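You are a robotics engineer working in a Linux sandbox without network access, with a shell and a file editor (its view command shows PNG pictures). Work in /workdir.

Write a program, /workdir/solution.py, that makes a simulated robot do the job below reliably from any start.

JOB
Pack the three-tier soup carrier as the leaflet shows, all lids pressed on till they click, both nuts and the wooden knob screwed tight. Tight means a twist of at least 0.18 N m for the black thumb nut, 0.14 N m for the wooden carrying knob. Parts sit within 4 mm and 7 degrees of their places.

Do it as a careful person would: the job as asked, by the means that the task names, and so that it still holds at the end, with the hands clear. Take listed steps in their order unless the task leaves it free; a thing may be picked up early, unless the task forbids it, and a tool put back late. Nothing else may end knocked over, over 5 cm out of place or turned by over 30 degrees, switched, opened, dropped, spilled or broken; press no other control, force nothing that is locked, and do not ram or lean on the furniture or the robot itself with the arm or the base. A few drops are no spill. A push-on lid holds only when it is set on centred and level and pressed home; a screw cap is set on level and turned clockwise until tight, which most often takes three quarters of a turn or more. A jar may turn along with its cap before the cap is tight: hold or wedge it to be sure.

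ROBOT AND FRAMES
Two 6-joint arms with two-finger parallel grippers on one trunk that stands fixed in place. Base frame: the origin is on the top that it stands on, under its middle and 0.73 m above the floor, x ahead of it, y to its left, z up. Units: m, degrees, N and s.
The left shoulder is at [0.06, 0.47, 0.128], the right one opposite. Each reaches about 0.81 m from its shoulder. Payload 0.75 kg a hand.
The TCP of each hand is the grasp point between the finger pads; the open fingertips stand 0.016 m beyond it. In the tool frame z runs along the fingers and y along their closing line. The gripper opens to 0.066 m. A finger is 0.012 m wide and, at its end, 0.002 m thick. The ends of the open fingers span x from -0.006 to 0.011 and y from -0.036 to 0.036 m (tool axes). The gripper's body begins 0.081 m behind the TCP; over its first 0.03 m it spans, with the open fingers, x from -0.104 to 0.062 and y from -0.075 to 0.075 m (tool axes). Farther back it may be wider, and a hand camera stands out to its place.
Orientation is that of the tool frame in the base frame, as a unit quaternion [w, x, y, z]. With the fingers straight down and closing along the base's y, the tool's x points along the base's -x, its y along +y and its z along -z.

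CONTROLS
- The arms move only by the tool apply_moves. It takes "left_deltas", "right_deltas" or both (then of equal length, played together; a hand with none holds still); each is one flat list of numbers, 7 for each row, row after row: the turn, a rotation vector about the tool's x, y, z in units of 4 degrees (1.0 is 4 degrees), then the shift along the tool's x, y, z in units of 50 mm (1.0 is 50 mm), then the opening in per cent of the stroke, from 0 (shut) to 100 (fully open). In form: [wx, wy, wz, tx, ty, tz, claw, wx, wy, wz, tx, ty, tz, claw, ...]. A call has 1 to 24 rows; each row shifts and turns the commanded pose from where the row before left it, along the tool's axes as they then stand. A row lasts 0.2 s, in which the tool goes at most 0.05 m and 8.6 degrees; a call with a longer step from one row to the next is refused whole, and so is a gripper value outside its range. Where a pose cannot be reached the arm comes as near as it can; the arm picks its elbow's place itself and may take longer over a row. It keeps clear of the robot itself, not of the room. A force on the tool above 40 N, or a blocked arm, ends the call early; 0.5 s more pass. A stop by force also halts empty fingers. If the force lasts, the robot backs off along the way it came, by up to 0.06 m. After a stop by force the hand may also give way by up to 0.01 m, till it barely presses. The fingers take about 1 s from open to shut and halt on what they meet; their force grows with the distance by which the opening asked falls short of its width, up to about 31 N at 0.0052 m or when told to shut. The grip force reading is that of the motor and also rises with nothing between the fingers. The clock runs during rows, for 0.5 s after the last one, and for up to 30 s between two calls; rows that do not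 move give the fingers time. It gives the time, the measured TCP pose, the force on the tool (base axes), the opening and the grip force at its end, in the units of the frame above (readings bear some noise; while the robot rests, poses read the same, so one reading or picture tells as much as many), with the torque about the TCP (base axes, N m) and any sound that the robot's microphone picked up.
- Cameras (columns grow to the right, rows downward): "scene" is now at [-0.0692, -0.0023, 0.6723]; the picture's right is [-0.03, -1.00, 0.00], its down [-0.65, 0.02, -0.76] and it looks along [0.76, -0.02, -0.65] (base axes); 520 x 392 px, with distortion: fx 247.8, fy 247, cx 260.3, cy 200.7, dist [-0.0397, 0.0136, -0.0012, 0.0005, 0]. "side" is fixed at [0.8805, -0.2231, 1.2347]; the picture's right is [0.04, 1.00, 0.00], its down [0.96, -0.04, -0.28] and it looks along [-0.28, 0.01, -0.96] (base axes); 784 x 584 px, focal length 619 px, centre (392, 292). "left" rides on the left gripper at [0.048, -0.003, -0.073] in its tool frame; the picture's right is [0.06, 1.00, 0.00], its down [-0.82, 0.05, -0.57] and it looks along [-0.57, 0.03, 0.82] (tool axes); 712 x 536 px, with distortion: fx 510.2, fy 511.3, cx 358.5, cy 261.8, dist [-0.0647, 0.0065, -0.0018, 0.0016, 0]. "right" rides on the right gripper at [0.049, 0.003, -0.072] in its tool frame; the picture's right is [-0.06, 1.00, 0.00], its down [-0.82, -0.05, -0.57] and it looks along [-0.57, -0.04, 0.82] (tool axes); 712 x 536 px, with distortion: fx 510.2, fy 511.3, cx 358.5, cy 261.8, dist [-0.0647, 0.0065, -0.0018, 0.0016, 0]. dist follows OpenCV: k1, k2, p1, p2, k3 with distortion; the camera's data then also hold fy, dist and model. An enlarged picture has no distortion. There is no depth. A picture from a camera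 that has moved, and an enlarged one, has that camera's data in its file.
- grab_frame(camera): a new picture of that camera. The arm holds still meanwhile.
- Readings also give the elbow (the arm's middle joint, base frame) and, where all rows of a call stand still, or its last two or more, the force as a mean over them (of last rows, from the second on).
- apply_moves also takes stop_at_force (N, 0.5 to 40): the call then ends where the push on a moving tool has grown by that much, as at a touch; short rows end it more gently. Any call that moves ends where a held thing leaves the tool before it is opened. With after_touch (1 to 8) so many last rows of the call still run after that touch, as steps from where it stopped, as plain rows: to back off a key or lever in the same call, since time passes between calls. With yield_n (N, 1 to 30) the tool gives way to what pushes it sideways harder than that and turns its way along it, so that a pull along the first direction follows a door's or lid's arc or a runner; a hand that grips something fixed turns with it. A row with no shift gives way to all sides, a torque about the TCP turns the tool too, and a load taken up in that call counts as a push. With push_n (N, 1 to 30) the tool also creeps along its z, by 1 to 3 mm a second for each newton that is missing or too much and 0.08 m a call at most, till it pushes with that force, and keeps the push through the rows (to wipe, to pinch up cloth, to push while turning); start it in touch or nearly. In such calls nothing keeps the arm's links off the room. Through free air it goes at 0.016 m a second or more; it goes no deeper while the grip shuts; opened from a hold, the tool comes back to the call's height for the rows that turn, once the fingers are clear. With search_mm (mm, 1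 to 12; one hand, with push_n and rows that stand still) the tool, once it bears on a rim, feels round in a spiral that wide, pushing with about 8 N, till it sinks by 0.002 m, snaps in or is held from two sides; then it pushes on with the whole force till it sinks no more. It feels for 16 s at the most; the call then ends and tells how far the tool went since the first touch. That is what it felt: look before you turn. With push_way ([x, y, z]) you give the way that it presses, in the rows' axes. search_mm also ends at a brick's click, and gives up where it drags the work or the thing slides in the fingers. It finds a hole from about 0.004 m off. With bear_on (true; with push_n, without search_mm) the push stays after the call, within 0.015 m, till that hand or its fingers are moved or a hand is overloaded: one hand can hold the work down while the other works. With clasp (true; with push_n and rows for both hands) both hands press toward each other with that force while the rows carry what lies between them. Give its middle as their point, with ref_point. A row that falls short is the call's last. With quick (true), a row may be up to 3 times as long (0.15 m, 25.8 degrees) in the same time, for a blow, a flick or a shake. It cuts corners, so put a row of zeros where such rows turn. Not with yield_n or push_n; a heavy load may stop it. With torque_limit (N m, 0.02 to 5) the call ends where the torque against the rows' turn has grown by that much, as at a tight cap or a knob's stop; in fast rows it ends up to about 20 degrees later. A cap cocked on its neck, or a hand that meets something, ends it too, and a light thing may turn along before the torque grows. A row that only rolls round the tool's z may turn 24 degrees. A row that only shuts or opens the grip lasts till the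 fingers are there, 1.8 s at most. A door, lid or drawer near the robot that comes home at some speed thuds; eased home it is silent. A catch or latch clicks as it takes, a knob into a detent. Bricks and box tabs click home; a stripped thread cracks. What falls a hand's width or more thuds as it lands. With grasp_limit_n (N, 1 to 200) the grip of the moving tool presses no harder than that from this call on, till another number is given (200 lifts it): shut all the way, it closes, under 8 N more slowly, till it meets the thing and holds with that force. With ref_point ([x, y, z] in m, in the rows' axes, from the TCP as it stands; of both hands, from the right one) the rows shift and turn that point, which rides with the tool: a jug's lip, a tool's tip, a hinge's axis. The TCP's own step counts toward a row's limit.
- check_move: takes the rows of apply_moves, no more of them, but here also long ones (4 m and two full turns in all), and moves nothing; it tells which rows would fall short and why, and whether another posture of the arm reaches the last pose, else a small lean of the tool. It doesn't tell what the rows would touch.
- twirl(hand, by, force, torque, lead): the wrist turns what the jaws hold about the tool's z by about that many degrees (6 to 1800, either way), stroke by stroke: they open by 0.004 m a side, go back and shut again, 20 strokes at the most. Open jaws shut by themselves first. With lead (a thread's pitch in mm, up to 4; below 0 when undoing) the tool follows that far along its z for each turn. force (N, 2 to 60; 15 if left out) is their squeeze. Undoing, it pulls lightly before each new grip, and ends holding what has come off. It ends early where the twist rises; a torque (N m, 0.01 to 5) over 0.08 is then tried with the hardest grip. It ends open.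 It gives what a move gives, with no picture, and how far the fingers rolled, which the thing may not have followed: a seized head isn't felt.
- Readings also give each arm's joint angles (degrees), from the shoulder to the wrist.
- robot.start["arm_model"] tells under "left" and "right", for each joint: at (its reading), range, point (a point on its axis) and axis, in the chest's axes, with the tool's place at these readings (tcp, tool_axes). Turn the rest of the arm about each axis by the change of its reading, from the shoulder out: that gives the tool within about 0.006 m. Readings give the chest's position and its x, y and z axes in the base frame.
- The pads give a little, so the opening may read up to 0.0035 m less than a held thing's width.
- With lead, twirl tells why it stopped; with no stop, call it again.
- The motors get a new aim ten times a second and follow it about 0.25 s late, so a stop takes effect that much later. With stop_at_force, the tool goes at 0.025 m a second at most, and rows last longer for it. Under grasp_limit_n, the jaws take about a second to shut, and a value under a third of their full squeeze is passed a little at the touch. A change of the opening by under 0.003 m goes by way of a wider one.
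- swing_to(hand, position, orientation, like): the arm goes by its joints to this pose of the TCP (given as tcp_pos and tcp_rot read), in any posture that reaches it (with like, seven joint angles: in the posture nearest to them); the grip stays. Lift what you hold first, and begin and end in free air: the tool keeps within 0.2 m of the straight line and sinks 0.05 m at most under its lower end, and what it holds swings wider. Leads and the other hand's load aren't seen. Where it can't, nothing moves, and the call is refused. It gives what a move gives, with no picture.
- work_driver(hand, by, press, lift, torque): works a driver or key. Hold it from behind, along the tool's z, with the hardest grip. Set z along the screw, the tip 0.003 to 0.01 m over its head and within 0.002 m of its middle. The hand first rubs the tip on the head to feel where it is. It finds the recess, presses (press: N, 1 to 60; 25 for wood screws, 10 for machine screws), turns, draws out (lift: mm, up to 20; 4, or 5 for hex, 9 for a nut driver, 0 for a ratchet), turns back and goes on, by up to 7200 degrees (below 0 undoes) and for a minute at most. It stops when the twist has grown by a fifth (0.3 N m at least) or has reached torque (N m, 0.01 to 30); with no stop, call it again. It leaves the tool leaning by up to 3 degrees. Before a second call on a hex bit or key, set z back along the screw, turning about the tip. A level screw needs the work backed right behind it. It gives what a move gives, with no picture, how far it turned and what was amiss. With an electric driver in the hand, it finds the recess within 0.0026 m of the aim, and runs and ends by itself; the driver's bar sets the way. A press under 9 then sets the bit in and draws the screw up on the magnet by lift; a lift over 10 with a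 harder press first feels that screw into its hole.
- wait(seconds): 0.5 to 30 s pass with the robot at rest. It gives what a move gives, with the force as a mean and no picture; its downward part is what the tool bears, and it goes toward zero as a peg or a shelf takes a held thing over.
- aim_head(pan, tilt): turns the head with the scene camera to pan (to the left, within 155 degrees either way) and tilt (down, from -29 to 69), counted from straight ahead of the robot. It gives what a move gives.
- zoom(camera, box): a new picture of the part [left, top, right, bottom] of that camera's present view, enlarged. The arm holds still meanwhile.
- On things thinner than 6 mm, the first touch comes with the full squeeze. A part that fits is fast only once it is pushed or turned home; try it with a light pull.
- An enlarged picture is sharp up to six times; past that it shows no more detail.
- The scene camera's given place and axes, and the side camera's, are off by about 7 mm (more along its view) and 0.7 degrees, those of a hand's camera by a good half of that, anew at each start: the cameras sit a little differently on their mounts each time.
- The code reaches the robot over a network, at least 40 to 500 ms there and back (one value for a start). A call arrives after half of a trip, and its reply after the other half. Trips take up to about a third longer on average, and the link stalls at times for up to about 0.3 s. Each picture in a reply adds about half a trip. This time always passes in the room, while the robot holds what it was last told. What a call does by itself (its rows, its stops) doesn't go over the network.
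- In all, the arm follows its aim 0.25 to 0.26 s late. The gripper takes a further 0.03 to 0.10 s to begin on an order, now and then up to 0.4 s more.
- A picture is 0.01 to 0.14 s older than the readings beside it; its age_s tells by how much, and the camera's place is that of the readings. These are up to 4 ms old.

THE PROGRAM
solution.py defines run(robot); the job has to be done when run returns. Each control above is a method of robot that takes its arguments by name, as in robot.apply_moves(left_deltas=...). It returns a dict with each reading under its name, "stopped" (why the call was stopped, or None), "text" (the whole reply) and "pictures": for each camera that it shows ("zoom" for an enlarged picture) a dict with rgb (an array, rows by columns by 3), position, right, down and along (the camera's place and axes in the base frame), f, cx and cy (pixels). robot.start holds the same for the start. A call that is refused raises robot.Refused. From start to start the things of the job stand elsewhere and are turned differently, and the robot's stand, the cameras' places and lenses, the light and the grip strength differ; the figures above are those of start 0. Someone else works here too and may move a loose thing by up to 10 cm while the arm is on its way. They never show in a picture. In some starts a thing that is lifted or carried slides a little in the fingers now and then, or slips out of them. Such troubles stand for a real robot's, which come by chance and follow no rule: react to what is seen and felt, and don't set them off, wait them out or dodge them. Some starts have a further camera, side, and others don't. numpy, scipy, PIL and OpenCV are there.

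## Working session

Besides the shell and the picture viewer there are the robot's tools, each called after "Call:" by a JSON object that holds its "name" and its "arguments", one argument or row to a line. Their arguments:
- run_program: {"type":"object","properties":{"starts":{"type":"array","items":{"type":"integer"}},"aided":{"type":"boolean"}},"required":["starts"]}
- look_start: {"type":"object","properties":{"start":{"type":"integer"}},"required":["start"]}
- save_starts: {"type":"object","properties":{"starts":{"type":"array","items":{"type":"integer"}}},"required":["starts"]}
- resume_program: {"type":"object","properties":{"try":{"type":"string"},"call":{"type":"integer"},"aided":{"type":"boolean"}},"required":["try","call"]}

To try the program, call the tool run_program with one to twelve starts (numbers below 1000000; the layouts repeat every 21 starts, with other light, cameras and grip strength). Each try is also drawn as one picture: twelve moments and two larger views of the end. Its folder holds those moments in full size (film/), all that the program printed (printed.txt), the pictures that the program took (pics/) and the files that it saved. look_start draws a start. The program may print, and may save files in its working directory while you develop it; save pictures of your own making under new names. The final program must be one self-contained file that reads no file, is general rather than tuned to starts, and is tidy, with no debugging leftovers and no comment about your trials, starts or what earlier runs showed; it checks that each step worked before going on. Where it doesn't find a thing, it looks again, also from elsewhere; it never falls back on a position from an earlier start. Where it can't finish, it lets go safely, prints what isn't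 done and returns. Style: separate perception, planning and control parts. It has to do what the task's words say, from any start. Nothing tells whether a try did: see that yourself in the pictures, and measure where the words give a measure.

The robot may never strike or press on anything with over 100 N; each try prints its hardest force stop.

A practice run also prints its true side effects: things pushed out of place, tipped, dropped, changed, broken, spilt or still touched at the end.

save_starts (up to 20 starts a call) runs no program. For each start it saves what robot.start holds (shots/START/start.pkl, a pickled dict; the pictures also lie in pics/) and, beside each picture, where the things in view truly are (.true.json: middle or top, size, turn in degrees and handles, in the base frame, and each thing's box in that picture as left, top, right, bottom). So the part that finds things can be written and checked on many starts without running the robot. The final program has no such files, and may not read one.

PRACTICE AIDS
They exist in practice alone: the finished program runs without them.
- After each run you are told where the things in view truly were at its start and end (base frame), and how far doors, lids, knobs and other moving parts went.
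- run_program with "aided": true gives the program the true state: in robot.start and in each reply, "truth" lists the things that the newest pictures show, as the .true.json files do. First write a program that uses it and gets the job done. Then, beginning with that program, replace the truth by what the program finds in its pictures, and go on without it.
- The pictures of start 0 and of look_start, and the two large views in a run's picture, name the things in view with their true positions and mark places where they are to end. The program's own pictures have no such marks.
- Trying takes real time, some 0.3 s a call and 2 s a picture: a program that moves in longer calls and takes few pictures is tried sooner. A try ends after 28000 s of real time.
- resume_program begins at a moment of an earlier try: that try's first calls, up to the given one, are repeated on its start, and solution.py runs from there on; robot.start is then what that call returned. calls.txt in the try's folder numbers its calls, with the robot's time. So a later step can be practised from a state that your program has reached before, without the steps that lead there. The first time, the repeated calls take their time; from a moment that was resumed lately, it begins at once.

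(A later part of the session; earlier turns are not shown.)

```bash
cd /workdir && cat src/l_job.py src/k_skills.py
```

```text
from k_skills import *

# =============================================================================
# The job
# =============================================================================

TRIES = 12


class Job:
    """Sets the frame where the hands can work in it, and packs it step by step."""

    def __init__(self, robot):
        self.worker = Worker(robot)
        self.world = self.worker.world
        self.frame = self.world.of(FRAME)[0]
        self.plan, self.seats = None, []

    def persist(self, step, *arguments):
        """Repeats a step until it tells that it is done, recovering from mishaps on the way."""
        trouble = None
        for _ in range(TRIES):
            try:
                if trouble:
                    self.worker.recover()
                    trouble = None
                if step(*arguments):
                    return
            except Unable as mishap:
                trouble = mishap
        raise trouble or Unable("it does not come right")

    def set_aside(self, thing, *further):
        """Moves a thing to a rest that is clear of the frame's way and station, and of any further points."""
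        move = plan_move(self.world, thing, self.plan.finishes[thing.kind], [*self.plan.reserved, *further])
        hand = self.worker.take(move)
        self.worker.put_down(hand, plan_leave(self.world, move))
        self.plan.late = [other for other in self.plan.late if other is not thing]
        return True

    def make_room_at(self, thing):
        if other := hindrance(self.world, thing):
            self.set_aside(other, *(thing.middle + ring(radius, 0, 30) for radius in (40, 80, 120)))

    def move_frame(self):
        for thing in self.world.of(*SMALL_KINDS):
            if thing.found and self.plan.in_the_way(thing):
                self.persist(self.set_aside, thing)
        self.worker.carry(self.frame, self.plan.station)
        self.frame.seated = True
        return True

    def choose_part(self, kind):
        """A loose part of a kind, if possible one that is easy to take."""
        if not loose(self.world, kind):
            self.worker.looker.seek(next(thing for thing in self.world.of(kind) if not thing.found))
        things = loose(self.world, kind)
        return next((thing for thing in things[:-1] if first_stop(self.world, thing).costs.min() < 5), things[-1])

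    def bring(self, seat):
        """Makes one move of a part toward its seat."""
        thing = seat.part = seat.part if seat.part and seat.part.found else self.choose_part(seat.kind)
        self.make_room_at(thing)
        move = plan_move(self.world, thing, last_stop(rooms_without(self.world, thing), seat))
        drop = move.goal[2, 3] - seat.pose[2, 3]
        hand = self.worker.take(move)
        end = plan_leave(self.world, move)
        if move.last:
            self.worker.insert(hand, end, seat, drop)
        else:
            self.worker.put_down(hand, end)

    def fill(self, seat, clicks):
        """Does the next thing that a seat needs; tells whether it needs no more."""
        there = seat.part and seat.part.found and norm((seat.part.pose - seat.pose)[:3, 3]) < 0.015
        if there and seat.part.parent is not seat.base:
            self.world.filter.attach(seat.part, seat.base)
        clicked = there and seat.kind in (POT_LID, STEEL_LID) and self.worker.driver.clicks > clicks
        if clicked or not seat.proud and seat.holds_part():
            return True
        if not seat.holds_part(seat.proud):
            if there and (seat.kind is not ROLL or seat.tolerance < 3.5 * MM):
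                seat.tolerance += 0.4 * MM
            self.bring(seat)
        elif seat.kind in (NUT, KNOB):
            return self.worker.screw(seat)
        else:
            self.worker.press(seat)
        return False

    def find_things(self):
        """Surveys the table, and looks once more for what is missing. Parts can still be sought when their turn comes."""
        self.worker.looker.survey()
        for thing in self.world.of(*PART_KINDS):
            if not thing.found:
                with contextlib.suppress(Unable):
                    self.worker.looker.seek(thing)
                break
        if not self.frame.found:
            raise Unable("the frame is nowhere to be seen")
        return True

    def set_up(self):
        """Brings the frame to where the hands can work in it, and the parts that it would shut in to where they are free."""
        self.plan = plan_station(self.world)
        for thing in self.plan.early:
            self.persist(self.set_aside, thing)
        self.persist(self.move_frame)
        for thing in self.plan.late:
            self.persist(self.set_aside, thing)

    def complete(self, seat):
        self.persist(self.fill, seat, self.worker.driver.clicks)
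        self.world.note_seated(seat.part, seat.relative)
        self.seats.append(seat)

    def run(self):
        self.persist(self.find_things)
        self.set_up()
        for seat in leaflet_seats(self.frame):
            self.complete(seat)

    def undone(self):
        """Names the parts that are not yet fitted and fastened."""
        done = collections.Counter([FRAME, *(seat.kind for seat in self.seats)])
        return [f"{kind.name} ({kind.count - done[kind]})" for kind in PART_KINDS if done[kind] < kind.count]


def run(robot):
    job = Job(robot)
    try:
        job.run()
    except Exception as mishap:
        print(f"Stopped: {mishap}. Not yet fitted and fastened: {', '.join(job.undone())}.")
    else:
        print("The carrier is packed: the lids have clicked, and the nuts and the knob are tight.")
    job.worker.stand_clear()
from j_looking import *

# =============================================================================
# Control: taking, placing, pressing and screwing
# =============================================================================

SQUEEZES = {ROLL: 3, POT: 14, PHIAL: 14}
HOVER, PROBE = 3 * MM, 3.5 * MM
GROPING = ((0, 0), (0, 0), (0, 0), (1, 0), (-1, 0), (0, 0.8), (0, -0.8), (0, 0), (2, 0), (-2, 0))
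# A slanted hand creeps forward as it sinks.
CREEP = 0.9 * MM
PRESSING_FORCES = (10, 15, 20, 25, 29, 32)
TIGHTENING_TORQUES = {NUT: 0.27, KNOB: 0.22}
THREAD_TURN = 6.1 * 2 * np.pi
SLANT_DRAG = 0.15


def guide_points(thing):
    """The points of a held thing that have to meet their places, in the tool frame."""
    reach = ROD_X * MM if thing.kind.period and thing.kind is not SPOON else 0
    return apply(thing.relative, [[reach, 0, 0], [-reach, 0, 0]])


def height_over(thing, place):
    return (apply(thing.parent.pose, guide_points(thing))[:, 2] - place.pose[2, 3]).max()


def fits_grip(kind, grip, opening):
    """Tells whether shut fingers stand as they do around such a thing."""
    least = 0.6 * grip.width if kind is ROLL else max(grip.width - 6 * MM, 0.4 * grip.width)
    return least < opening < grip.width + 4 * MM


class Worker:
    """The skills of the hands. Each one checks its result, and raises Unable where that is not as it should be."""

    def __init__(self, robot):
        self.driver = Driver(robot)
        self.looker = Looker(self.driver)
        self.world, self.filter, self.hands = self.driver.world, self.driver.world.filter, self.driver.hands

    def check(self, hand, thing, spread, all_eyes=False):
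        """Looks at a thing that may have moved by spread, and then allows for more; tells whether it was found."""
        for stretch in (1, 4):
            self.filter.loosen(thing, stretch * spread)
            if self.looker.look(thing, hand, all_eyes or stretch > 1):
                return True
        return False

    def check_held(self, hand, spread, all_eyes=False):
        if not fits_grip(hand.held.kind, hand.grip, hand.arm.opening) or not self.check(hand, hand.held, spread, all_eyes):
            raise Unable(f"the {hand.held.name} is not in the hand as it should be")

    def check_standing(self, hand, thing, spread, all_eyes=False):
        if not self.check(hand, thing, spread, all_eyes):
            self.looker.strays.add(thing)
        if self.looker.strays:
            raise Unable(f"the {next(iter(self.looker.strays)).name} is not where it was")

    def inspect(self, hand, thing, tool, spread, all_eyes=False):
        """Takes the open hand, turned about as the tool pose, to where it sees a thing well, and checks the thing."""
        self.looker.go_to_any(hand, viewpoints(self.world, hand.arm, thing, tool))
        self.check_standing(hand, thing, spread, all_eyes)

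    def reach_for(self, hand, thing, end, opening):
        """Brings the open fingers down around a thing, with a last look on the way."""
        hand.opening, grip = opening, inverse(thing.pose) @ end.tool
        self.driver.travel(hand, shifted(end.tool, end.rise * UP))
        for rise in (min(end.rise, 0.025), 0):
            tool = shifted(end.tool, apply(thing.pose @ grip, PAD) - apply(end.tool, PAD) + rise * UP)
            self.driver.slide(hand, tool)
            self.driver.settle(hand, tool, [PAD], (1.8 if rise and end.cost < 1.2 else 1.1) * MM)
            if rise and thing.kind in SMALL_KINDS:
                self.check_standing(hand, thing, sigmas(0.3, 0.1, 0.1, 0.1))

    def take(self, move):
        thing, grip, hand = move.thing, move.grip, self.hands[move.arm]
        self.looker.use(hand)
        self.inspect(hand, thing, move.take.tool, sigmas(0.7, 0.1, 0.2, 0.7))
        thing.grips_tried.append(move.way)
        end = plan_end(self.world, hand.arm, thing, likenesses(thing.kind, thing.pose), grip, move.spread)
        if end is NO_END:
            raise Unable(f"there is no room or reach for the hand at the {thing.name}")
        self.reach_for(hand, thing, end, grip.width + move.spread)
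        if thing.kind is ROLL:
            self.driver.fix_aim(hand)
        elif thing.kind is SPOON and thing.toppled:
            self.driver.sink(hand, TIP_HEIGHT + 2 * MM)
        self.driver.set_fingers([hand], 0, SQUEEZES.get(thing.kind, 200))
        if not fits_grip(thing.kind, grip, hand.arm.opening):
            self.driver.set_fingers([hand], grip.width + move.spread)
            raise Unable(f"the fingers missed the {thing.name}")
        self.note_grasp(hand, thing, grip)
        hand.origin = end._replace(tool=hand.arm.pose)
        self.driver.lift(hand, end.tool[2, 3] + end.rise)
        self.check_held(hand, sigmas(1, 1, 2.5, 2.5) * (1 if thing.kind in SMALL_KINDS else 1.4), thing.kind not in SMALL_KINDS)
        return hand

    def note_grasp(self, hand, thing, grip):
        """From now on the thing rides with the hand, drawn to the middle between the fingers."""
        self.filter.attach(thing, hand.arm)
        thing.relative = nearest_likeness(thing.kind, thing.relative, inverse(grip.tool))
        thing.relative = shifted(thing.relative, apply(thing.relative @ grip.tool, PAD) * [0, -1, 0])
        thing.guise = squashed(ROLL, hand.arm.opening) if thing.kind is ROLL else {SPOON: SPOON_HANDLE}.get(thing.kind)
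        hand.held, hand.grip, thing.seated = thing, grip, False
        hand.arm.load = (thing.kind.mass, apply(thing.relative, thing.kind.shape.middle))

    def note_release(self, hand, base):
        self.filter.attach(hand.held, base)
        hand.held.guise = hand.held = hand.grip = hand.arm.load = None

    def hover(self, hand, gate):
        """The tool pose that has the held thing just over a gate."""
        thing, arm = hand.held, hand.arm
        q = posture_for(arm, nearest_likeness(thing.kind, gate.pose, thing.pose) @ inverse(thing.relative))
        tool = arm.tool(arm.lowered(q, -HOVER))
        return shifted(tool, -CREEP * tool[:3, 2] * [1, 1, 0])

    def lower(self, hand, place, level):
        """Lowers the held thing to a level above a place, or until it bears on something."""
        for _ in range(2):
            if height_over(hand.held, place) > level + 0.7 * MM:
                self.driver.sink(hand, height_over(hand.held, place) - level)

    def pass_gate(self, hand, gate, aside):
        """Lines the held thing up over an edge, or so many plays aside, and lowers it past; tells whether it went."""
        thing, across = hand.held, unit(hand.arm.pose[:3, 1] * [1, 1, 0])
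        self.check_held(hand, sigmas(0.3, 0.3, 0.4, 0.4), True)
        tool = shifted(self.hover(hand, gate), gate.play * (aside[0] * np.cross(UP, across) + aside[1] * across))
        self.driver.settle(hand, tool, guide_points(thing), 0.35 * gate.play)
        self.lower(hand, gate, -PROBE)
        self.check_held(hand, sigmas(0.7, 1, 1.5, 1), thing.kind not in SMALL_KINDS)
        if height_over(thing, gate) + thing.kind.foot * tilt_of(inverse(gate.pose) @ thing.pose) < -0.3 * PROBE:
            return True
        self.driver.sink(hand, height_over(thing, gate) - HOVER - MM)
        self.filter.loosen(gate.base, sigmas(0.5, 0.05, 0.1, 0.1))
        return False

    def grope(self, hand, gate):
        """Tries a gate here and there, under the other hand's eye where it is hard to hit."""
        for attempt, aside in enumerate(GROPING):
            if attempt == 2 or hand.held.kind is SPOON:
                self.looker.watch(hand)
            if self.pass_gate(hand, gate, aside):
                return
        raise Unable(f"the {hand.held.name} does not go in")

    def insert(self, hand, end, seat, drop):
        """Lowers the held thing through the gates of its seat, and lets it go at drop above that."""
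        thing = hand.held
        self.driver.travel(hand, shifted(end.tool, end.rise * UP))
        self.check_held(hand, sigmas(0.7, 0.7, 1.2, 1.2), True)
        if any(seat.base.rides_on(stray) for stray in self.looker.strays):
            raise Unable("the carrier is not where it was")
        for gate in seat.gates:
            if gate.pose[2, 3] > seat.pose[2, 3] + drop + MM:
                self.driver.slide(hand, shifted(self.hover(hand, gate), HOVER * UP))
                self.grope(hand, gate)
        tool = shifted(nearest_likeness(thing.kind, seat.pose, thing.pose), drop * UP) @ inverse(thing.relative)
        if hand.arm.pose[2, 3] > tool[2, 3] + 0.035:
            self.driver.slide(hand, shifted(tool, HOVER * UP), 0.35)
        if seat.proud:
            self.lower(hand, seat, drop - 0.5 * MM)
        else:
            self.driver.settle(hand, tool, guide_points(thing), 0.8 * MM if drop else seat.play, MM, 8 if drop else 2)
        self.let_go(hand, shifted(seat.pose, seat.proud * UP), seat.base)
        if thing.kind is ROLL:
            self.centre(hand, thing, seat)
        self.leave(hand, thing, end)

    def centre(self, hand, roll, seat):
        """Shifts a roll that lies under the open fingers to the middle of its compartment, without pressing it down."""
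        for tolerance in np.array([2.3, 2.7]) * MM:
            if not self.check(hand, roll, sigmas(1.8, 0.3, 1, 1), True):
                return
            if not tolerance < norm((seat.pose - roll.pose)[:2, 3]) < 0.01 or tilt_of(roll.pose) > 15 * DEG:
                return
            if (tool := plan_regrip(self.world, hand.arm, roll)) is None:
                return
            self.driver.settle(hand, tool, [PAD], MM, MM, 3)
            grip = Grip(make_pose(UP * 0.018, (inverse(roll.pose) @ hand.arm.pose)[:3, :3]), 0.037, 0, 0)
            self.driver.fix_aim(hand)
            self.driver.set_fingers([hand], 0, SQUEEZES[ROLL])
            if not fits_grip(ROLL, grip, hand.arm.opening):
                return self.driver.set_fingers([hand], grip.width + SPREAD_TO_LEAVE)
            self.note_grasp(hand, roll, grip)
            tool = shifted(hand.arm.pose, [*(seat.pose - roll.pose)[:2, 3], 1.5 * MM])
            self.driver.settle(hand, tool, guide_points(roll), 0.7 * MM, 2 * MM, 5)
            self.let_go(hand, seat.pose, seat.base)

    def approach(self, thing):
        """Brings a hand to where it can press or turn a part home; returns it with its grip and end."""
        cost, arm, grip, end = best_fastening(self.world, thing.kind, thing.pose)
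        if cost == np.inf:
            raise Unable(f"no hand can fasten the {thing.name}")
        hand = self.hands[arm]
        if hand not in self.looker.busy:
            self.looker.use(hand)
            self.inspect(hand, thing, end.tool, sigmas(0.3, 0.3, 0.3, 0.3))
        hand.opening = grip.width + SPREAD_TO_TWIST if grip.width else 4 * MM
        self.driver.travel(hand, shifted(end.tool, end.rise * UP))
        self.driver.slide(hand, end.tool)
        return hand, grip, end

    def withdraw(self, hand, end, seat):
        """Takes the hand off a part that it has fastened, and looks how that sits."""
        self.driver.lift(hand, end.tool[2, 3] + end.rise)
        self.filter.loosen(self.world.of(FRAME)[0], sigmas(0.5, 0.01, 0.01, 0.3))
        self.inspect(hand, seat.part, end.tool, sigmas(1, 1.5, 1.5, 1), True)

    def press(self, seat):
        """Presses a lid with the fingertips, ever harder until it clicks."""
        lid, clicks = seat.part, self.driver.clicks
        hand, _, end = self.approach(lid)
        self.driver.settle(hand, end.tool, [TIP], 1.2 * MM)
        self.driver.sink(hand, 5 * MM)
        for force in PRESSING_FORCES:
            if self.driver.clicks == clicks:
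                self.driver.push(hand, force)
        if self.driver.clicks > clicks:
            lid.relative = make_pose([*lid.relative[:2, 3], seat.relative[2, 3]])
        self.driver.fix_aim(hand)
        self.withdraw(hand, end, seat)

    def wind(self, hand, tool):
        """Raises the open fingers clear of the yoke, and rolls the wrist to where it is in a tool pose."""
        self.driver.rise(hand, tool[2, 3] + 0.012 - hand.arm.pose[2, 3])
        self.driver.roll(hand, posture_for(hand.arm, tool)[5] - hand.arm.q[5], 20 * DEG)

    def stroke(self, hand, thing, grip, tool, span, squeeze, torque, pace):
        """Grips a screwed part anew, turns it over a span of the wrist's roll or up to a torque, and lets go.

        Returns how far the wrist rolled, and whether it was the torque that stopped it.
        """
        start = tool @ make_pose(axes=rot_z(span[0]))
        self.wind(hand, start)
        self.driver.settle(hand, start, [PAD], MM)
        self.driver.set_fingers([hand], 0, squeeze)
        gripped, before = fits_grip(thing.kind, grip, hand.arm.opening), hand.arm.q[5]
        if gripped:
            self.driver.sink(hand, MM)
            stopped = self.driver.roll(hand, min(span[1] - span[0], (MOST_ROWS - 1) * pace), pace, torque_limit=torque)
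        self.driver.set_fingers([hand], grip.width + SPREAD_TO_TWIST)
        if not gripped:
            raise Unable(f"the fingers missed the {thing.name}")
        if stopped:
            self.driver.fix_aim(hand)
        return hand.arm.q[5] - before, "torque" in (stopped or "")

    def screw(self, seat):
        """Runs a nut or the knob down with a light grip and tightens it with a hard one; tells whether it is tight."""
        thing = seat.part
        hand, grip, end = self.approach(thing)
        offset, room = end.tool[:3, 3] - thing.pose[:3, 3], Room(self.world, hand.arm)
        drag = np.sin(tilt_of(end.tool)) * SLANT_DRAG
        turned = stops = 0
        while stops < 3 and turned < 1.6 * THREAD_TURN:
            tool = make_pose(thing.pose[:3, 3] + offset, end.tool[:3, :3])
            span = stroke_range(room, tool, hand.opening, 0.1 if turned < np.pi or stops else 0.25)
            if stops or turned > 1.25 * THREAD_TURN:
                effort = (200, TIGHTENING_TORQUES[thing.kind] + 2 * drag, (2 if stops else 8) * DEG)
            else:
                effort = (14, 0.1 + drag, 13.5 * DEG)
            rolled, stopped = self.stroke(hand, thing, grip, tool, np.clip(span, -25 * DEG, 25 * DEG) if stops else span, *effort)
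            turned, stops = turned + max(rolled, 10 * DEG), (stops + 1) * stopped
            self.filter.loosen(self.world.of(FRAME)[0], sigmas(2, 0.01, 0.01, 2.5) if stopped else sigmas(0.6, 0.01, 0.01, 0.4))
            self.check_standing(hand, thing, sigmas(0.2, 0.7, 0.7, 0.1), stopped)
        self.wind(hand, end.tool)
        self.withdraw(hand, end, seat)
        return seat.holds_part()

    def let_go(self, hand, place, base=None):
        """Opens the fingers. The thing is taken to come to rest level with a place."""
        thing = hand.held
        if thing.kind is ROLL or not hand.aim_known:
            self.driver.fix_aim(hand)
        self.driver.set_fingers([hand], hand.grip.width + SPREAD_TO_LEAVE)
        self.note_release(hand, base)
        pose = make_pose([*thing.pose[:2, 3], place[2, 3]], nearest_likeness(thing.kind, place, thing.pose)[:3, :3])
        thing.relative = inverse(base.pose) @ pose if base else pose

    def leave(self, hand, thing, end):
        """Takes the open fingers up from around a thing, and checks how that has come to rest."""
        self.driver.rise(hand, 0.012)
        self.driver.lift(hand, end.tool[2, 3] + end.rise)
        self.inspect(hand, thing, end.tool, sigmas(1.5, 1, 1.5, 1.5), True)
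        self.looker.use(hand)

    def put_down(self, hand, end):
        """Sets the held thing down at a resting place."""
        thing, goal = hand.held, end.tool @ hand.held.relative
        if thing.kind is SPOON and tilt_of(goal) < 45 * DEG:
            return self.insert(hand, end, spoon_seat(self.world.of(HOLDER)[0], (0, 0, 0)), 4 * MM)
        self.driver.travel(hand, shifted(end.tool, end.rise * UP))
        self.check(hand, thing, sigmas(1, 1, 1.5, 1.5))
        self.driver.slide(hand, shifted(goal, -0.5 * MM * UP) @ inverse(thing.relative), 0.35)
        slouch = hand.grip.slouch
        self.let_go(hand, shifted(goal @ make_pose(axes=rot_y(-slouch)), -UP * thing.kind.foot * np.sin(slouch)))
        self.leave(hand, thing, end)

    def carry(self, frame, station):
        """Lifts the frame by its rods with both hands, and sets it down at the station."""
        grips = {self.hands[arm]: grip for arm, grip in plan_carry(self.world, frame, station)[1].items()}
        if not grips:
            raise Unable("the hands cannot take the frame")
        self.looker.busy = set(grips)
        for hand, grip in grips.items():
            self.inspect(hand, frame, frame.pose @ grip.tool, sigmas(0.7, 0.1, 0.05, 0.7))
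        for hand, grip in grips.items():
            self.reach_for(hand, frame, End(0, frame.pose @ grip.tool, ROD_RISE), 0.035)
        try:
            self.driver.set_fingers(grips, 0)
            if not all(fits_grip(FRAME, grip, hand.arm.opening) for hand, grip in grips.items()):
                raise Unable("the fingers missed the frame")
            legs = carrying_legs(grips, frame.pose, station)
            for hand in grips:
                hand.arm.load = (FRAME.mass / 2, PAD)
            self.driver.follow(legs, 0.35)
            frame.relative = station
        finally:
            for hand in grips:
                hand.arm.load = None
            self.driver.relax(grips)
            self.driver.set_fingers(grips, 0.04)
        for hand in grips:
            self.driver.lift(hand, hand.arm.pose[2, 3] + ROD_RISE)
        for hand, grip in grips.items():
            self.inspect(hand, frame, frame.pose @ grip.tool, sigmas(2, 0.1, 0.05, 1.5))

    def look_again(self, thing):
        """Looks from other sides at where a thing was believed to be; tells whether it is there after all."""
        for hand in sorted(self.hands.values(), key=lambda hand: norm(hand.arm.chain.shoulder - thing.middle)):
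            self.looker.use(hand)
            above = make_pose(thing.middle, next(lookouts_on(hand, thing.middle[:2]))[:3, :3])
            if self.looker.go_to_any(hand, viewpoints(self.world, hand.arm, thing, above)):
                return self.check(hand, thing, sigmas(2, 1, 2, 2), True)
        return False

    def put_back(self, hand):
        """Lets go of a thing that has hardly left its place."""
        self.looker.strays.add(hand.held)
        self.driver.fix_aim(hand)
        self.driver.slide(hand, hand.origin.tool, 0.3)
        self.let_go(hand, hand.origin.tool @ hand.held.relative)

    def free_hands(self):
        """Takes the hands up from whatever they are at, and puts down what they hold."""
        for hand in list(self.looker.busy):
            if thing := hand.held:
                self.driver.set_fingers([hand], 0, SQUEEZES.get(thing.kind, 200))
                if not fits_grip(thing.kind, hand.grip, hand.arm.opening):
                    hand.opening = hand.grip.width + SPREAD_TO_LEAVE
                    self.note_release(hand, None)
                    self.looker.strays.add(thing)
                    thing.lose()
                elif norm((hand.arm.pose - hand.origin.tool)[:3, 3]) < 0.022:
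                    self.put_back(hand)
            self.driver.lift(hand, hand.arm.pose[2, 3] + clearing_rise(Room(self.world, hand.arm), hand.load))
        for hand in list(self.looker.busy):
            if hand.held:
                self.looker.use(hand)
                end = plan_rest(self.world, hand.arm, hand.held, hand.grip)
                self.put_down(hand, end if end.cost < 5 else hand.origin)

    def let_go_here(self, hand):
        """Lowers a held thing until it is about to meet something, and opens the fingers."""
        self.driver.fix_aim(hand)
        self.driver.slide(hand, shifted(hand.arm.pose, -free_descent(Room(self.world, hand.arm), hand.load) * UP), 0.3)
        self.let_go(hand, hand.held.pose)

    def stand_clear(self):
        """Leaves the hands empty and away from the work."""
        for attempt in range(4):
            with contextlib.suppress(Unable):
                for hand in self.hands.values():
                    if hand.held and attempt > 1:
                        self.let_go_here(hand)
                self.free_hands()
                for hand in list(self.looker.busy):
                    self.looker.park(hand)
                return

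    def recover(self):
        """After a mishap: frees the hands, and finds whatever has strayed."""
        self.free_hands()
        while self.looker.strays:
            thing = next(iter(self.looker.strays))
            if thing.found and not self.look_again(thing):
                thing.lose()
            if not thing.found:
                self.looker.find_again(thing)
```

```bash
cd /workdir && cat src/i_control.py src/j_looking.py
```

```text
from h_grips import *

# =============================================================================
# Control: the calls to the robot, and the soft joints
# =============================================================================

JOINT_SIGNS = {"left": np.array([-1, 1, 1, -1, 1, -1]), "right": np.ones(6)}
GIVE = np.array([0.2, 0.134, 0.102, 0.7, 0.9, 1.5]) * DEG
FRICTION = np.array([0.13, 0.18, 0.1, 0.15, 0.17, 0.19]) * DEG
LOADED_FRICTION = np.array([0, 0.074, 0.066, 0, 0, 0]) * DEG
JOINT_LEVERS = np.array([0.55, 0.55, 0.35, 0.2, 0.2, 0.08])
ROW_SHIFT, ROW_TURN, MOST_ROWS = 0.033, 6 * DEG, 24


def read_joints(reading, side, chain):
    """The joint angles that best agree with the rounded readings of joints, tool and elbow."""
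    q = np.delete(reading[f"{side}_joint angles"], 2) * DEG * JOINT_SIGNS[side]
    read = make_pose(reading[f"{side}_tcp_pos"], Rotation.from_quat(np.roll(reading[f"{side}_tcp_rot"], -1)).as_matrix())
    tool, points, axes = chain.links(q)
    elbow = np.c_[np.cross(axes[:2], points[2] - points[0]).T, np.zeros((3, 4))]
    weights = np.repeat([10, 0.7, 10], 3)
    slopes = np.vstack([chain.jacobian(q), elbow]) * weights[:, None]
    misses = np.r_[difference(read, tool), reading[f"{side}_elbow"] - points[2]] * weights
    return q + np.linalg.solve(slopes.T @ slopes + np.eye(6), slopes.T @ misses)


class Hand:
    """One arm with its gripper: what it was last told, what it holds, and the end at which it took that."""

    def __init__(self, side, arm):
        self.side, self.arm, self.held, self.grip, self.origin = side, arm, None, None, None
        self.aim, self.aim_known, self.opening = arm.q, False, FULL_OPENING

    @property
    def load(self):
        return self.held and (self.held.kind, self.held.relative)

    def lead(self, q, ways=0, push=(0, 0, 0)):
        """The aim that brings the joints, moving these ways, to q, with the tool pushing with that force."""
        torques = self.arm.chain.weight_torques(q, self.arm.load) - push @ self.arm.chain.jacobian(q)[:3]
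        return q + ways * (FRICTION + LOADED_FRICTION * np.abs(torques)) - GIVE * torques

    def leads(self, postures):
        """The aims that take the joints through the postures and leave them at ease in the last."""
        steps = np.diff([self.arm.q, *postures], axis=0)
        ways = np.sign(steps) * (np.abs(steps) * JOINT_LEVERS > 0.03 * np.max(np.abs(steps) * JOINT_LEVERS, 1)[:, None])
        aims = [self.lead(q, way) for q, way in zip(postures, ways)]
        return [*aims, aims[-1], self.lead(postures[-1])]

    def rows(self, aims):
        tools = [self.arm.chain.tool(aim) for aim in (self.aim, *aims)]
        steps = [inverse(before) @ after for before, after in zip(tools, tools[1:])]
        claw = min(100 * self.opening / FULL_OPENING, 100)
        return np.ravel([[*rotation_vector(step[:3, :3]) / (4 * DEG), *step[:3, 3] / 0.05, claw] for step in steps]).round(7).tolist()

    def efforts(self, path):
        """How many rows each step of a joint path takes at full speed."""
        tools = [self.arm.chain.tool(q) for q in path]
        changes = np.array([difference(*pair) for pair in zip(tools[1:], tools)])
        turns = np.maximum(norm(changes[:, 3:]), np.abs(np.diff(path, axis=0)).max(1) / 1.5)
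        return np.maximum(norm(changes[:, :3]) / ROW_SHIFT, turns / ROW_TURN) + 1e-6


def paced(paths, speed):
    """Yields pieces of the hands' joint paths, row by row, that each start and end gently and fit in one call."""
    marks = np.r_[0, np.cumsum(np.max([hand.efforts(path) for hand, path in paths.items()], 0))] / speed
    pieces = int(np.ceil(marks[-1] / 18))
    for count in itertools.count(2):
        steps = np.minimum(np.minimum(np.arange(count), np.arange(count)[::-1]) * 0.28 + 0.16, 1)
        if steps.sum() >= marks[-1] / pieces:
            break
    for piece in range(pieces):
        at = (piece + np.cumsum(steps) / steps.sum()) * marks[-1] / pieces
        yield {hand: list(np.transpose([np.interp(at, marks, joint) for joint in path.T])) for hand, path in paths.items()}


class Driver:
    """Makes the calls to the robot, and keeps the world's arms up to date with its readings."""

    def __init__(self, robot):
        self.robot, self.reading, self.clicks = robot, robot.start, 0
        arms, cameras = {}, {"scene": Camera("scene", None)}
        for side in SIDES:
            chain = Chain(np.add(self.reading["chest position"], self.reading["arm_model"][side]["point"][1]))
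            arms[side] = ArmModel(chain, read_joints(self.reading, side, chain))
            mount = inverse(arms[side].pose) @ read_camera_pose(robot.grab_frame(camera=side)["pictures"][side])
            cameras[side] = Camera(side, mount, arms[side])
        self.world = World(arms, cameras)
        self.hands = {arm: Hand(side, arm) for side, arm in arms.items()}

    def call(self, name, **arguments):
        try:
            reply = getattr(self.robot, name)(**arguments)
        except self.robot.Refused as refusal:
            for hand in self.hands.values():
                hand.aim_known = False
            raise Unable(f"the robot refused: {refusal}") from None
        self.clicks += any("heard" in line and ("snap" in line or "click" in line) for line in reply["text"].splitlines())
        if "clock" in reply:
            self.reading = reply
            for side, arm in self.world.arms.items():
                self.world.filter.move(arm, read_joints(reply, side, arm.chain), reply[f"{side}_opening"])
        return reply

    def play(self, aims, **options):
        """Sends each hand's aims as rows; returns why the call was stopped, or None."""
        stopped = self.call("apply_moves", **{f"{hand.side}_deltas": hand.rows(aims[hand]) for hand in aims}, **options)["stopped"]
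        for hand in aims:
            hand.aim, hand.aim_known = (hand.arm.q, False) if stopped else (aims[hand][-1], hand.aim_known)
        return stopped

    def play_through(self, aims, **options):
        if stopped := self.play(aims, **options):
            raise Unable(stopped)

    def swing(self, hand, aim):
        """Gives the joints a new aim nearby. They keep to it more closely than to that of rows."""
        tool = hand.arm.chain.tool(aim)
        reply = self.call("swing_to", hand=hand.side, position=tool[:3, 3].tolist(),
                          orientation=np.roll(Rotation.from_matrix(tool[:3, :3]).as_quat(), 1).tolist(),
                          like=list(self.reading[f"{hand.side}_joint angles"]))
        hand.aim, hand.aim_known = (hand.arm.q, False) if reply["stopped"] else (aim, True)

    def fix_aim(self, hand):
        """Tells the arm to stay where it is, which makes its commanded pose known."""
        self.swing(hand, hand.lead(hand.arm.q))

    def follow(self, legs, speed=1.0):
        """Moves through legs, each of which holds a joint path for the same hands."""
        batches = []
        for piece in (piece for paths in legs for piece in paced(paths, speed)):
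            if batches and all(len(batches[-1][hand]) + len(piece[hand]) + 2 <= MOST_ROWS for hand in piece):
                batches[-1] = {hand: batches[-1][hand] + piece[hand] for hand in piece}
            else:
                batches.append(piece)
        for batch in batches:
            self.play_through({hand: hand.leads(postures) for hand, postures in batch.items()})
            for hand, postures in batch.items():
                self.expect(hand, postures[-1], 0.012)

    def expect(self, hand, q, leeway):
        """Stops pressing on, and raises Unable, if the tool is not within leeway of where a posture has it."""
        if norm((hand.arm.tool(q) - hand.arm.pose)[:3, 3]) > leeway:
            self.fix_aim(hand)
            raise Unable(f"the {hand.side} hand is held up")

    def slide(self, hand, tool, speed=0.5):
        """Takes the tool straight to a pose."""
        path = line(hand.arm, tool)
        if path is None:
            raise Unable("the way is out of reach")
        self.follow([{hand: path}], speed)

    def lift(self, hand, height):
        """Takes the tool straight up to a height, or as near to it as the arm reaches."""
        if not hand.aim_known:
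            self.fix_aim(hand)
        for rise in np.arange(height - hand.arm.pose[2, 3], 2 * MM, -4 * MM):
            if (path := line(hand.arm, shifted(hand.arm.pose, rise * UP))) is not None:
                return self.follow([{hand: path}], 0.4)

    def travel(self, hand, tool):
        """Takes the tool to a pose, clear of everything."""
        if not hand.aim_known:
            self.fix_aim(hand)
        q = posture_for(hand.arm, tool)
        if np.abs(q - hand.arm.q).max() < DEG:
            return
        paths = route(Room(self.world, hand.arm), hand.arm.q, q, max(hand.opening, hand.arm.opening), hand.load)
        self.follow([{hand: path} for path in paths], 0.6 if hand.held and hand.held.kind.mass > 0.1 else 1.0)

    def settle(self, hand, tool, points, across, upward=1.4 * MM, attempts=14):
        """Nudges the joints until some points, given in the tool frame, are about where that pose has them."""
        arm, goal = hand.arm, posture_for(hand.arm, tool)
        extra = np.zeros((3, 6))
        for attempt in range(attempts):
            misses = (apply(arm.pose, points) - apply(tool, points)) / [across, across, upward]
            if max(norm(misses[:, :2]).max(), np.abs(misses[:, 2]).max()) < 1 + 0.06 * attempt:
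                break
            ways = (np.sign(goal - arm.q) * (np.abs(goal - arm.q) * JOINT_LEVERS > 0.3 * MM)).astype(int)
            self.swing(hand, hand.lead(goal, 0.95 * ways) + extra[ways, range(6)])
            extra[ways, range(6)] += np.clip(0.25 * (goal - arm.q), -0.1 * DEG, 0.1 * DEG) * np.abs(ways)
            if attempt:
                self.expect(hand, goal, 0.007)

    def sink(self, hand, depth):
        """Lowers or raises the tool by the shoulder alone, which leaves the other joints stuck where they are."""
        self.swing(hand, hand.lead(hand.arm.lowered(hand.arm.q, depth), np.sign(depth) * SHOULDER))

    def rise(self, hand, height):
        """Takes the tool a little way straight up, keeping closely to its line."""
        if (q := hand.arm.nearest_joints(shifted(hand.arm.pose, height * UP))) is not None:
            self.swing(hand, hand.leads([q])[0])

    def relax(self, hands):
        self.play_through({hand: [hand.lead(hand.arm.q)] * 2 for hand in hands})

    def push(self, hand, force):
        """Presses straight down with that force."""
        self.swing(hand, hand.lead(hand.arm.q, SHOULDER, -UP * force))

    def roll(self, hand, angle, pace, **options):
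        """Turns the wrist about the tool's z, by pace a row at the most; returns why it was stopped, or None."""
        count = int(abs(angle) / pace) + 1
        return self.play({hand: [hand.aim + WRIST_ROLL * angle * (row + 1) / count for row in range(count)]}, **options)

    def set_fingers(self, hands, opening, squeeze=200):
        for hand in hands:
            hand.opening = opening
        self.play_through({hand: [hand.aim] * 2 for hand in hands}, grasp_limit_n=squeeze)
from i_control import *

# =============================================================================
# Control: looking
# =============================================================================

HEAD_TILT = 48
# The middles and half widths of the parts of the table of which the head takes enlarged pictures.
TILES = (((0.57, 0.33), 0.25), ((0.57, 0), 0.23), ((0.57, -0.33), 0.25), ((0.31, 0.3), 0.26), ((0.31, -0.3), 0.26))
# Where the right hand goes for the survey and where it looks from there; the left one mirrors it.
LOOKOUTS = (((0.32, -0.42), (0.43, -0.46)), ((0.445, -0.436), (0.62, -0.42)), ((0.5, -0.35), (0.42, -0.15)),
            ((0.43, -0.28), (0.62, -0.18)), ((0.45, -0.2), (0.5, -0.4)), ((0.33, -0.17), (0.6, 0.0)),
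            ((0.32, -0.21), (0.4, -0.05)), ((0.29, -0.34), (0.33, -0.28)))
LOOKOUT_HEIGHT = 0.26


def lookout(place, target):
    """The tool pose over a place from which the hand's camera looks at a spot of the table."""
    way = np.subtract(target, place)
    pitch = np.arctan2(norm(way) + 0.048, LOOKOUT_HEIGHT + 0.073) - CAMERA_PITCH
    return make_pose([*place, LOOKOUT_HEIGHT], rot_z(np.arctan2(way[1], way[0])) @ rot_y(np.pi - pitch))


def own_lookout(hand, place, target):
    """The right hand's lookout, or its mirror image for the left."""
    return lookout(*np.multiply([place, target], [1, -np.sign(hand.arm.chain.shoulder[1])]))


def lookouts_on(hand, spot):
    """Yields lookouts on a spot of the table from the hand's side, the steepest first."""
    shoulder = hand.arm.chain.shoulder[:2]
    for back, turn in itertools.product((0.1, 0.18, 0.26), (0, 0.3, -0.3)):
        reach = np.clip(norm(spot - shoulder) - back, 0.25, 0.52)
        yield lookout(shoulder + rot_z(turn)[:2, :2] @ unit(spot - shoulder) * reach, spot)


class Looker:
    """Takes pictures, from wherever they are needed, and hands them to the world."""

    def __init__(self, driver):
        self.driver, self.world, self.busy, self.strays = driver, driver.world, set(), set()
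        driver.call("aim_head", pan=0, tilt=HEAD_TILT)
        self.frames = {camera: self.picture(camera) for camera in self.world.cameras.values()}
        self.head = self.world.cameras["scene"]
        self.head.relative = self.frames[self.head].pose

    def picture(self, camera, box=None):
        reply = self.driver.call("zoom", camera=camera.name, box=box) if box else self.driver.call("grab_frame", camera=camera.name)
        picture, arm = reply["pictures"]["zoom" if box else camera.name], camera.parent
        if arm:
            q = arm.chain.joints(camera.tool_at(read_camera_pose(picture), self.driver.reading[f"{camera.name}_tcp_pos"]))
            self.world.filter.move(arm, arm.q if q is None else q, arm.opening)
        return View(picture, camera, {side: (arm.q, arm.opening) for side, arm in self.world.arms.items()})

    def preview(self, camera):
        """An old picture of the camera, set to where the camera is now."""
        view = self.frames[camera]
        view.postures = {}
        self.world.enter(view)
        return view

    def close_up(self, camera, middle, half_width):
        view = self.preview(camera)
        half = view.size / 2 * np.clip(half_width * view.f / view.depth(middle) / view.centre[0], 1 / 6, 1)
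        centre = np.clip(view.project(middle), half, view.size - half)
        return self.picture(camera, np.r_[centre - half, centre + half].astype(int).tolist() if half[0] < 0.4 * view.size[0] else None)

    def look(self, thing, hand, all_eyes=False):
        """Looks at a thing and those around it, with the hand's camera or all; tells whether it is as believed.

        For a loose thing in its plain view, the hand's camera has the last word.
        """
        own = self.world.cameras[hand.side]
        confirmed, absent = set(), set()
        for camera in [own, *(other for other in self.frames if other is not own)]:
            wanted = all_eyes or thing not in confirmed
            if camera is own or wanted and self.world.shown_share(self.preview(camera), thing) > 0.1:
                view = self.picture(own) if camera is own else self.close_up(camera, thing.middle, 0.13)
                self.world.enter(view)
                near = [other for other in self.world.known() if other.kind not in (BOARD, LEAFLET, RESTS) and (
                    other is thing or norm(other.middle - thing.middle) < 0.2 and self.world.guise(view, other))]
                fits = self.world.observe(view, near, thing)
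                confirmed |= {other for other in near if fits[other].passable}
                absent |= {other for other in near if fits[other].absent and not other.parent}
                if camera is own and thing not in confirmed and not thing.parent and fits[thing].seen > 0.6:
                    break
        self.strays = (self.strays | absent) - confirmed
        return thing in confirmed

    def park(self, hand):
        self.driver.travel(hand, own_lookout(hand, (0.35, -0.41), (0.43, -0.1)))
        self.busy.discard(hand)

    def use(self, hand):
        """Gets the other hand out of this one's way."""
        for other in self.busy - {hand}:
            self.park(other)
        self.busy.add(hand)

    def watch(self, hand):
        """Takes the other hand to where it sees this one's work."""
        for other in set(self.driver.hands.values()) - self.busy:
            self.busy.add(other)
            self.go_to_any(other, watchpoints(self.world, other.arm, hand.held))

    def go_to_any(self, hand, poses):
        """Takes the open hand to the first of the poses that it can get to; tells whether there was one."""
        hand.opening = FULL_OPENING
        for pose in poses:
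            with contextlib.suppress(Unable):
                self.driver.travel(hand, pose)
                return True
        return False

    def tour(self, scatter=0.0):
        """Pictures of the whole table by the hands' cameras, from lookouts that are shifted at random by about scatter."""
        views = []
        for hand in (hand for hand in self.driver.hands.values() if not hand.held):
            self.use(hand)
            views += [self.picture(self.world.cameras[hand.side]) for pair in CHANCE.normal(LOOKOUTS, scatter)
                      if self.go_to_any(hand, [own_lookout(hand, *pair)])]
            self.park(hand)
        return views

    def tiles(self):
        return [self.close_up(self.head, np.array([*middle, 0.02]), half_width) for middle, half_width in TILES]

    def seek(self, thing):
        """Seeks a thing all over the table, from other places each time."""
        self.world.complete(self.tour(0.03) + self.tiles())
        if not thing.found:
            raise Unable(f"the {thing.name} is nowhere to be seen")

    def find_again(self, thing):
        """Seeks a lost thing: near where it last was at first, and then everywhere."""
        middle = thing.last_spot
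        self.strays.discard(thing)
        views, spots = [], middle[:2] + grid([-1.5] * 2, [1.5] * 2, 1) * SEARCH_CELL
        for hand in sorted(self.driver.hands.values(), key=lambda hand: norm(hand.arm.chain.shoulder - middle)):
            self.use(hand)
            if self.go_to_any(hand, lookouts_on(hand, middle[:2])):
                views += [self.picture(self.world.cameras[hand.side]), self.close_up(self.head, middle, 0.2)]
                self.world.complete(views, spots)
                if thing.found:
                    return
        self.seek(thing)

    def survey(self):
        """Looks over the whole table with all cameras, and finds the things on it."""
        for hand in self.driver.hands.values():
            self.driver.lift(hand, LOOKOUT_HEIGHT)
            self.park(hand)
        overview, views = self.picture(self.head), self.tiles()
        spots = grid([0.3, -0.5, -MM], [0.7, 0.5, MM], 0.01)
        self.head.table_colour = table_colour([overview, *views], spots)
        self.world.sketch(overview, views)
        views += self.tour()
        for camera in (self.world.cameras[side] for side in SIDES):
            camera.table_colour = table_colour([view for view in views if view.camera is camera], spots)
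        with self.world.looking_back():
            self.world.calibrate(views)
            self.world.review(views)
        self.world.complete(views)
```

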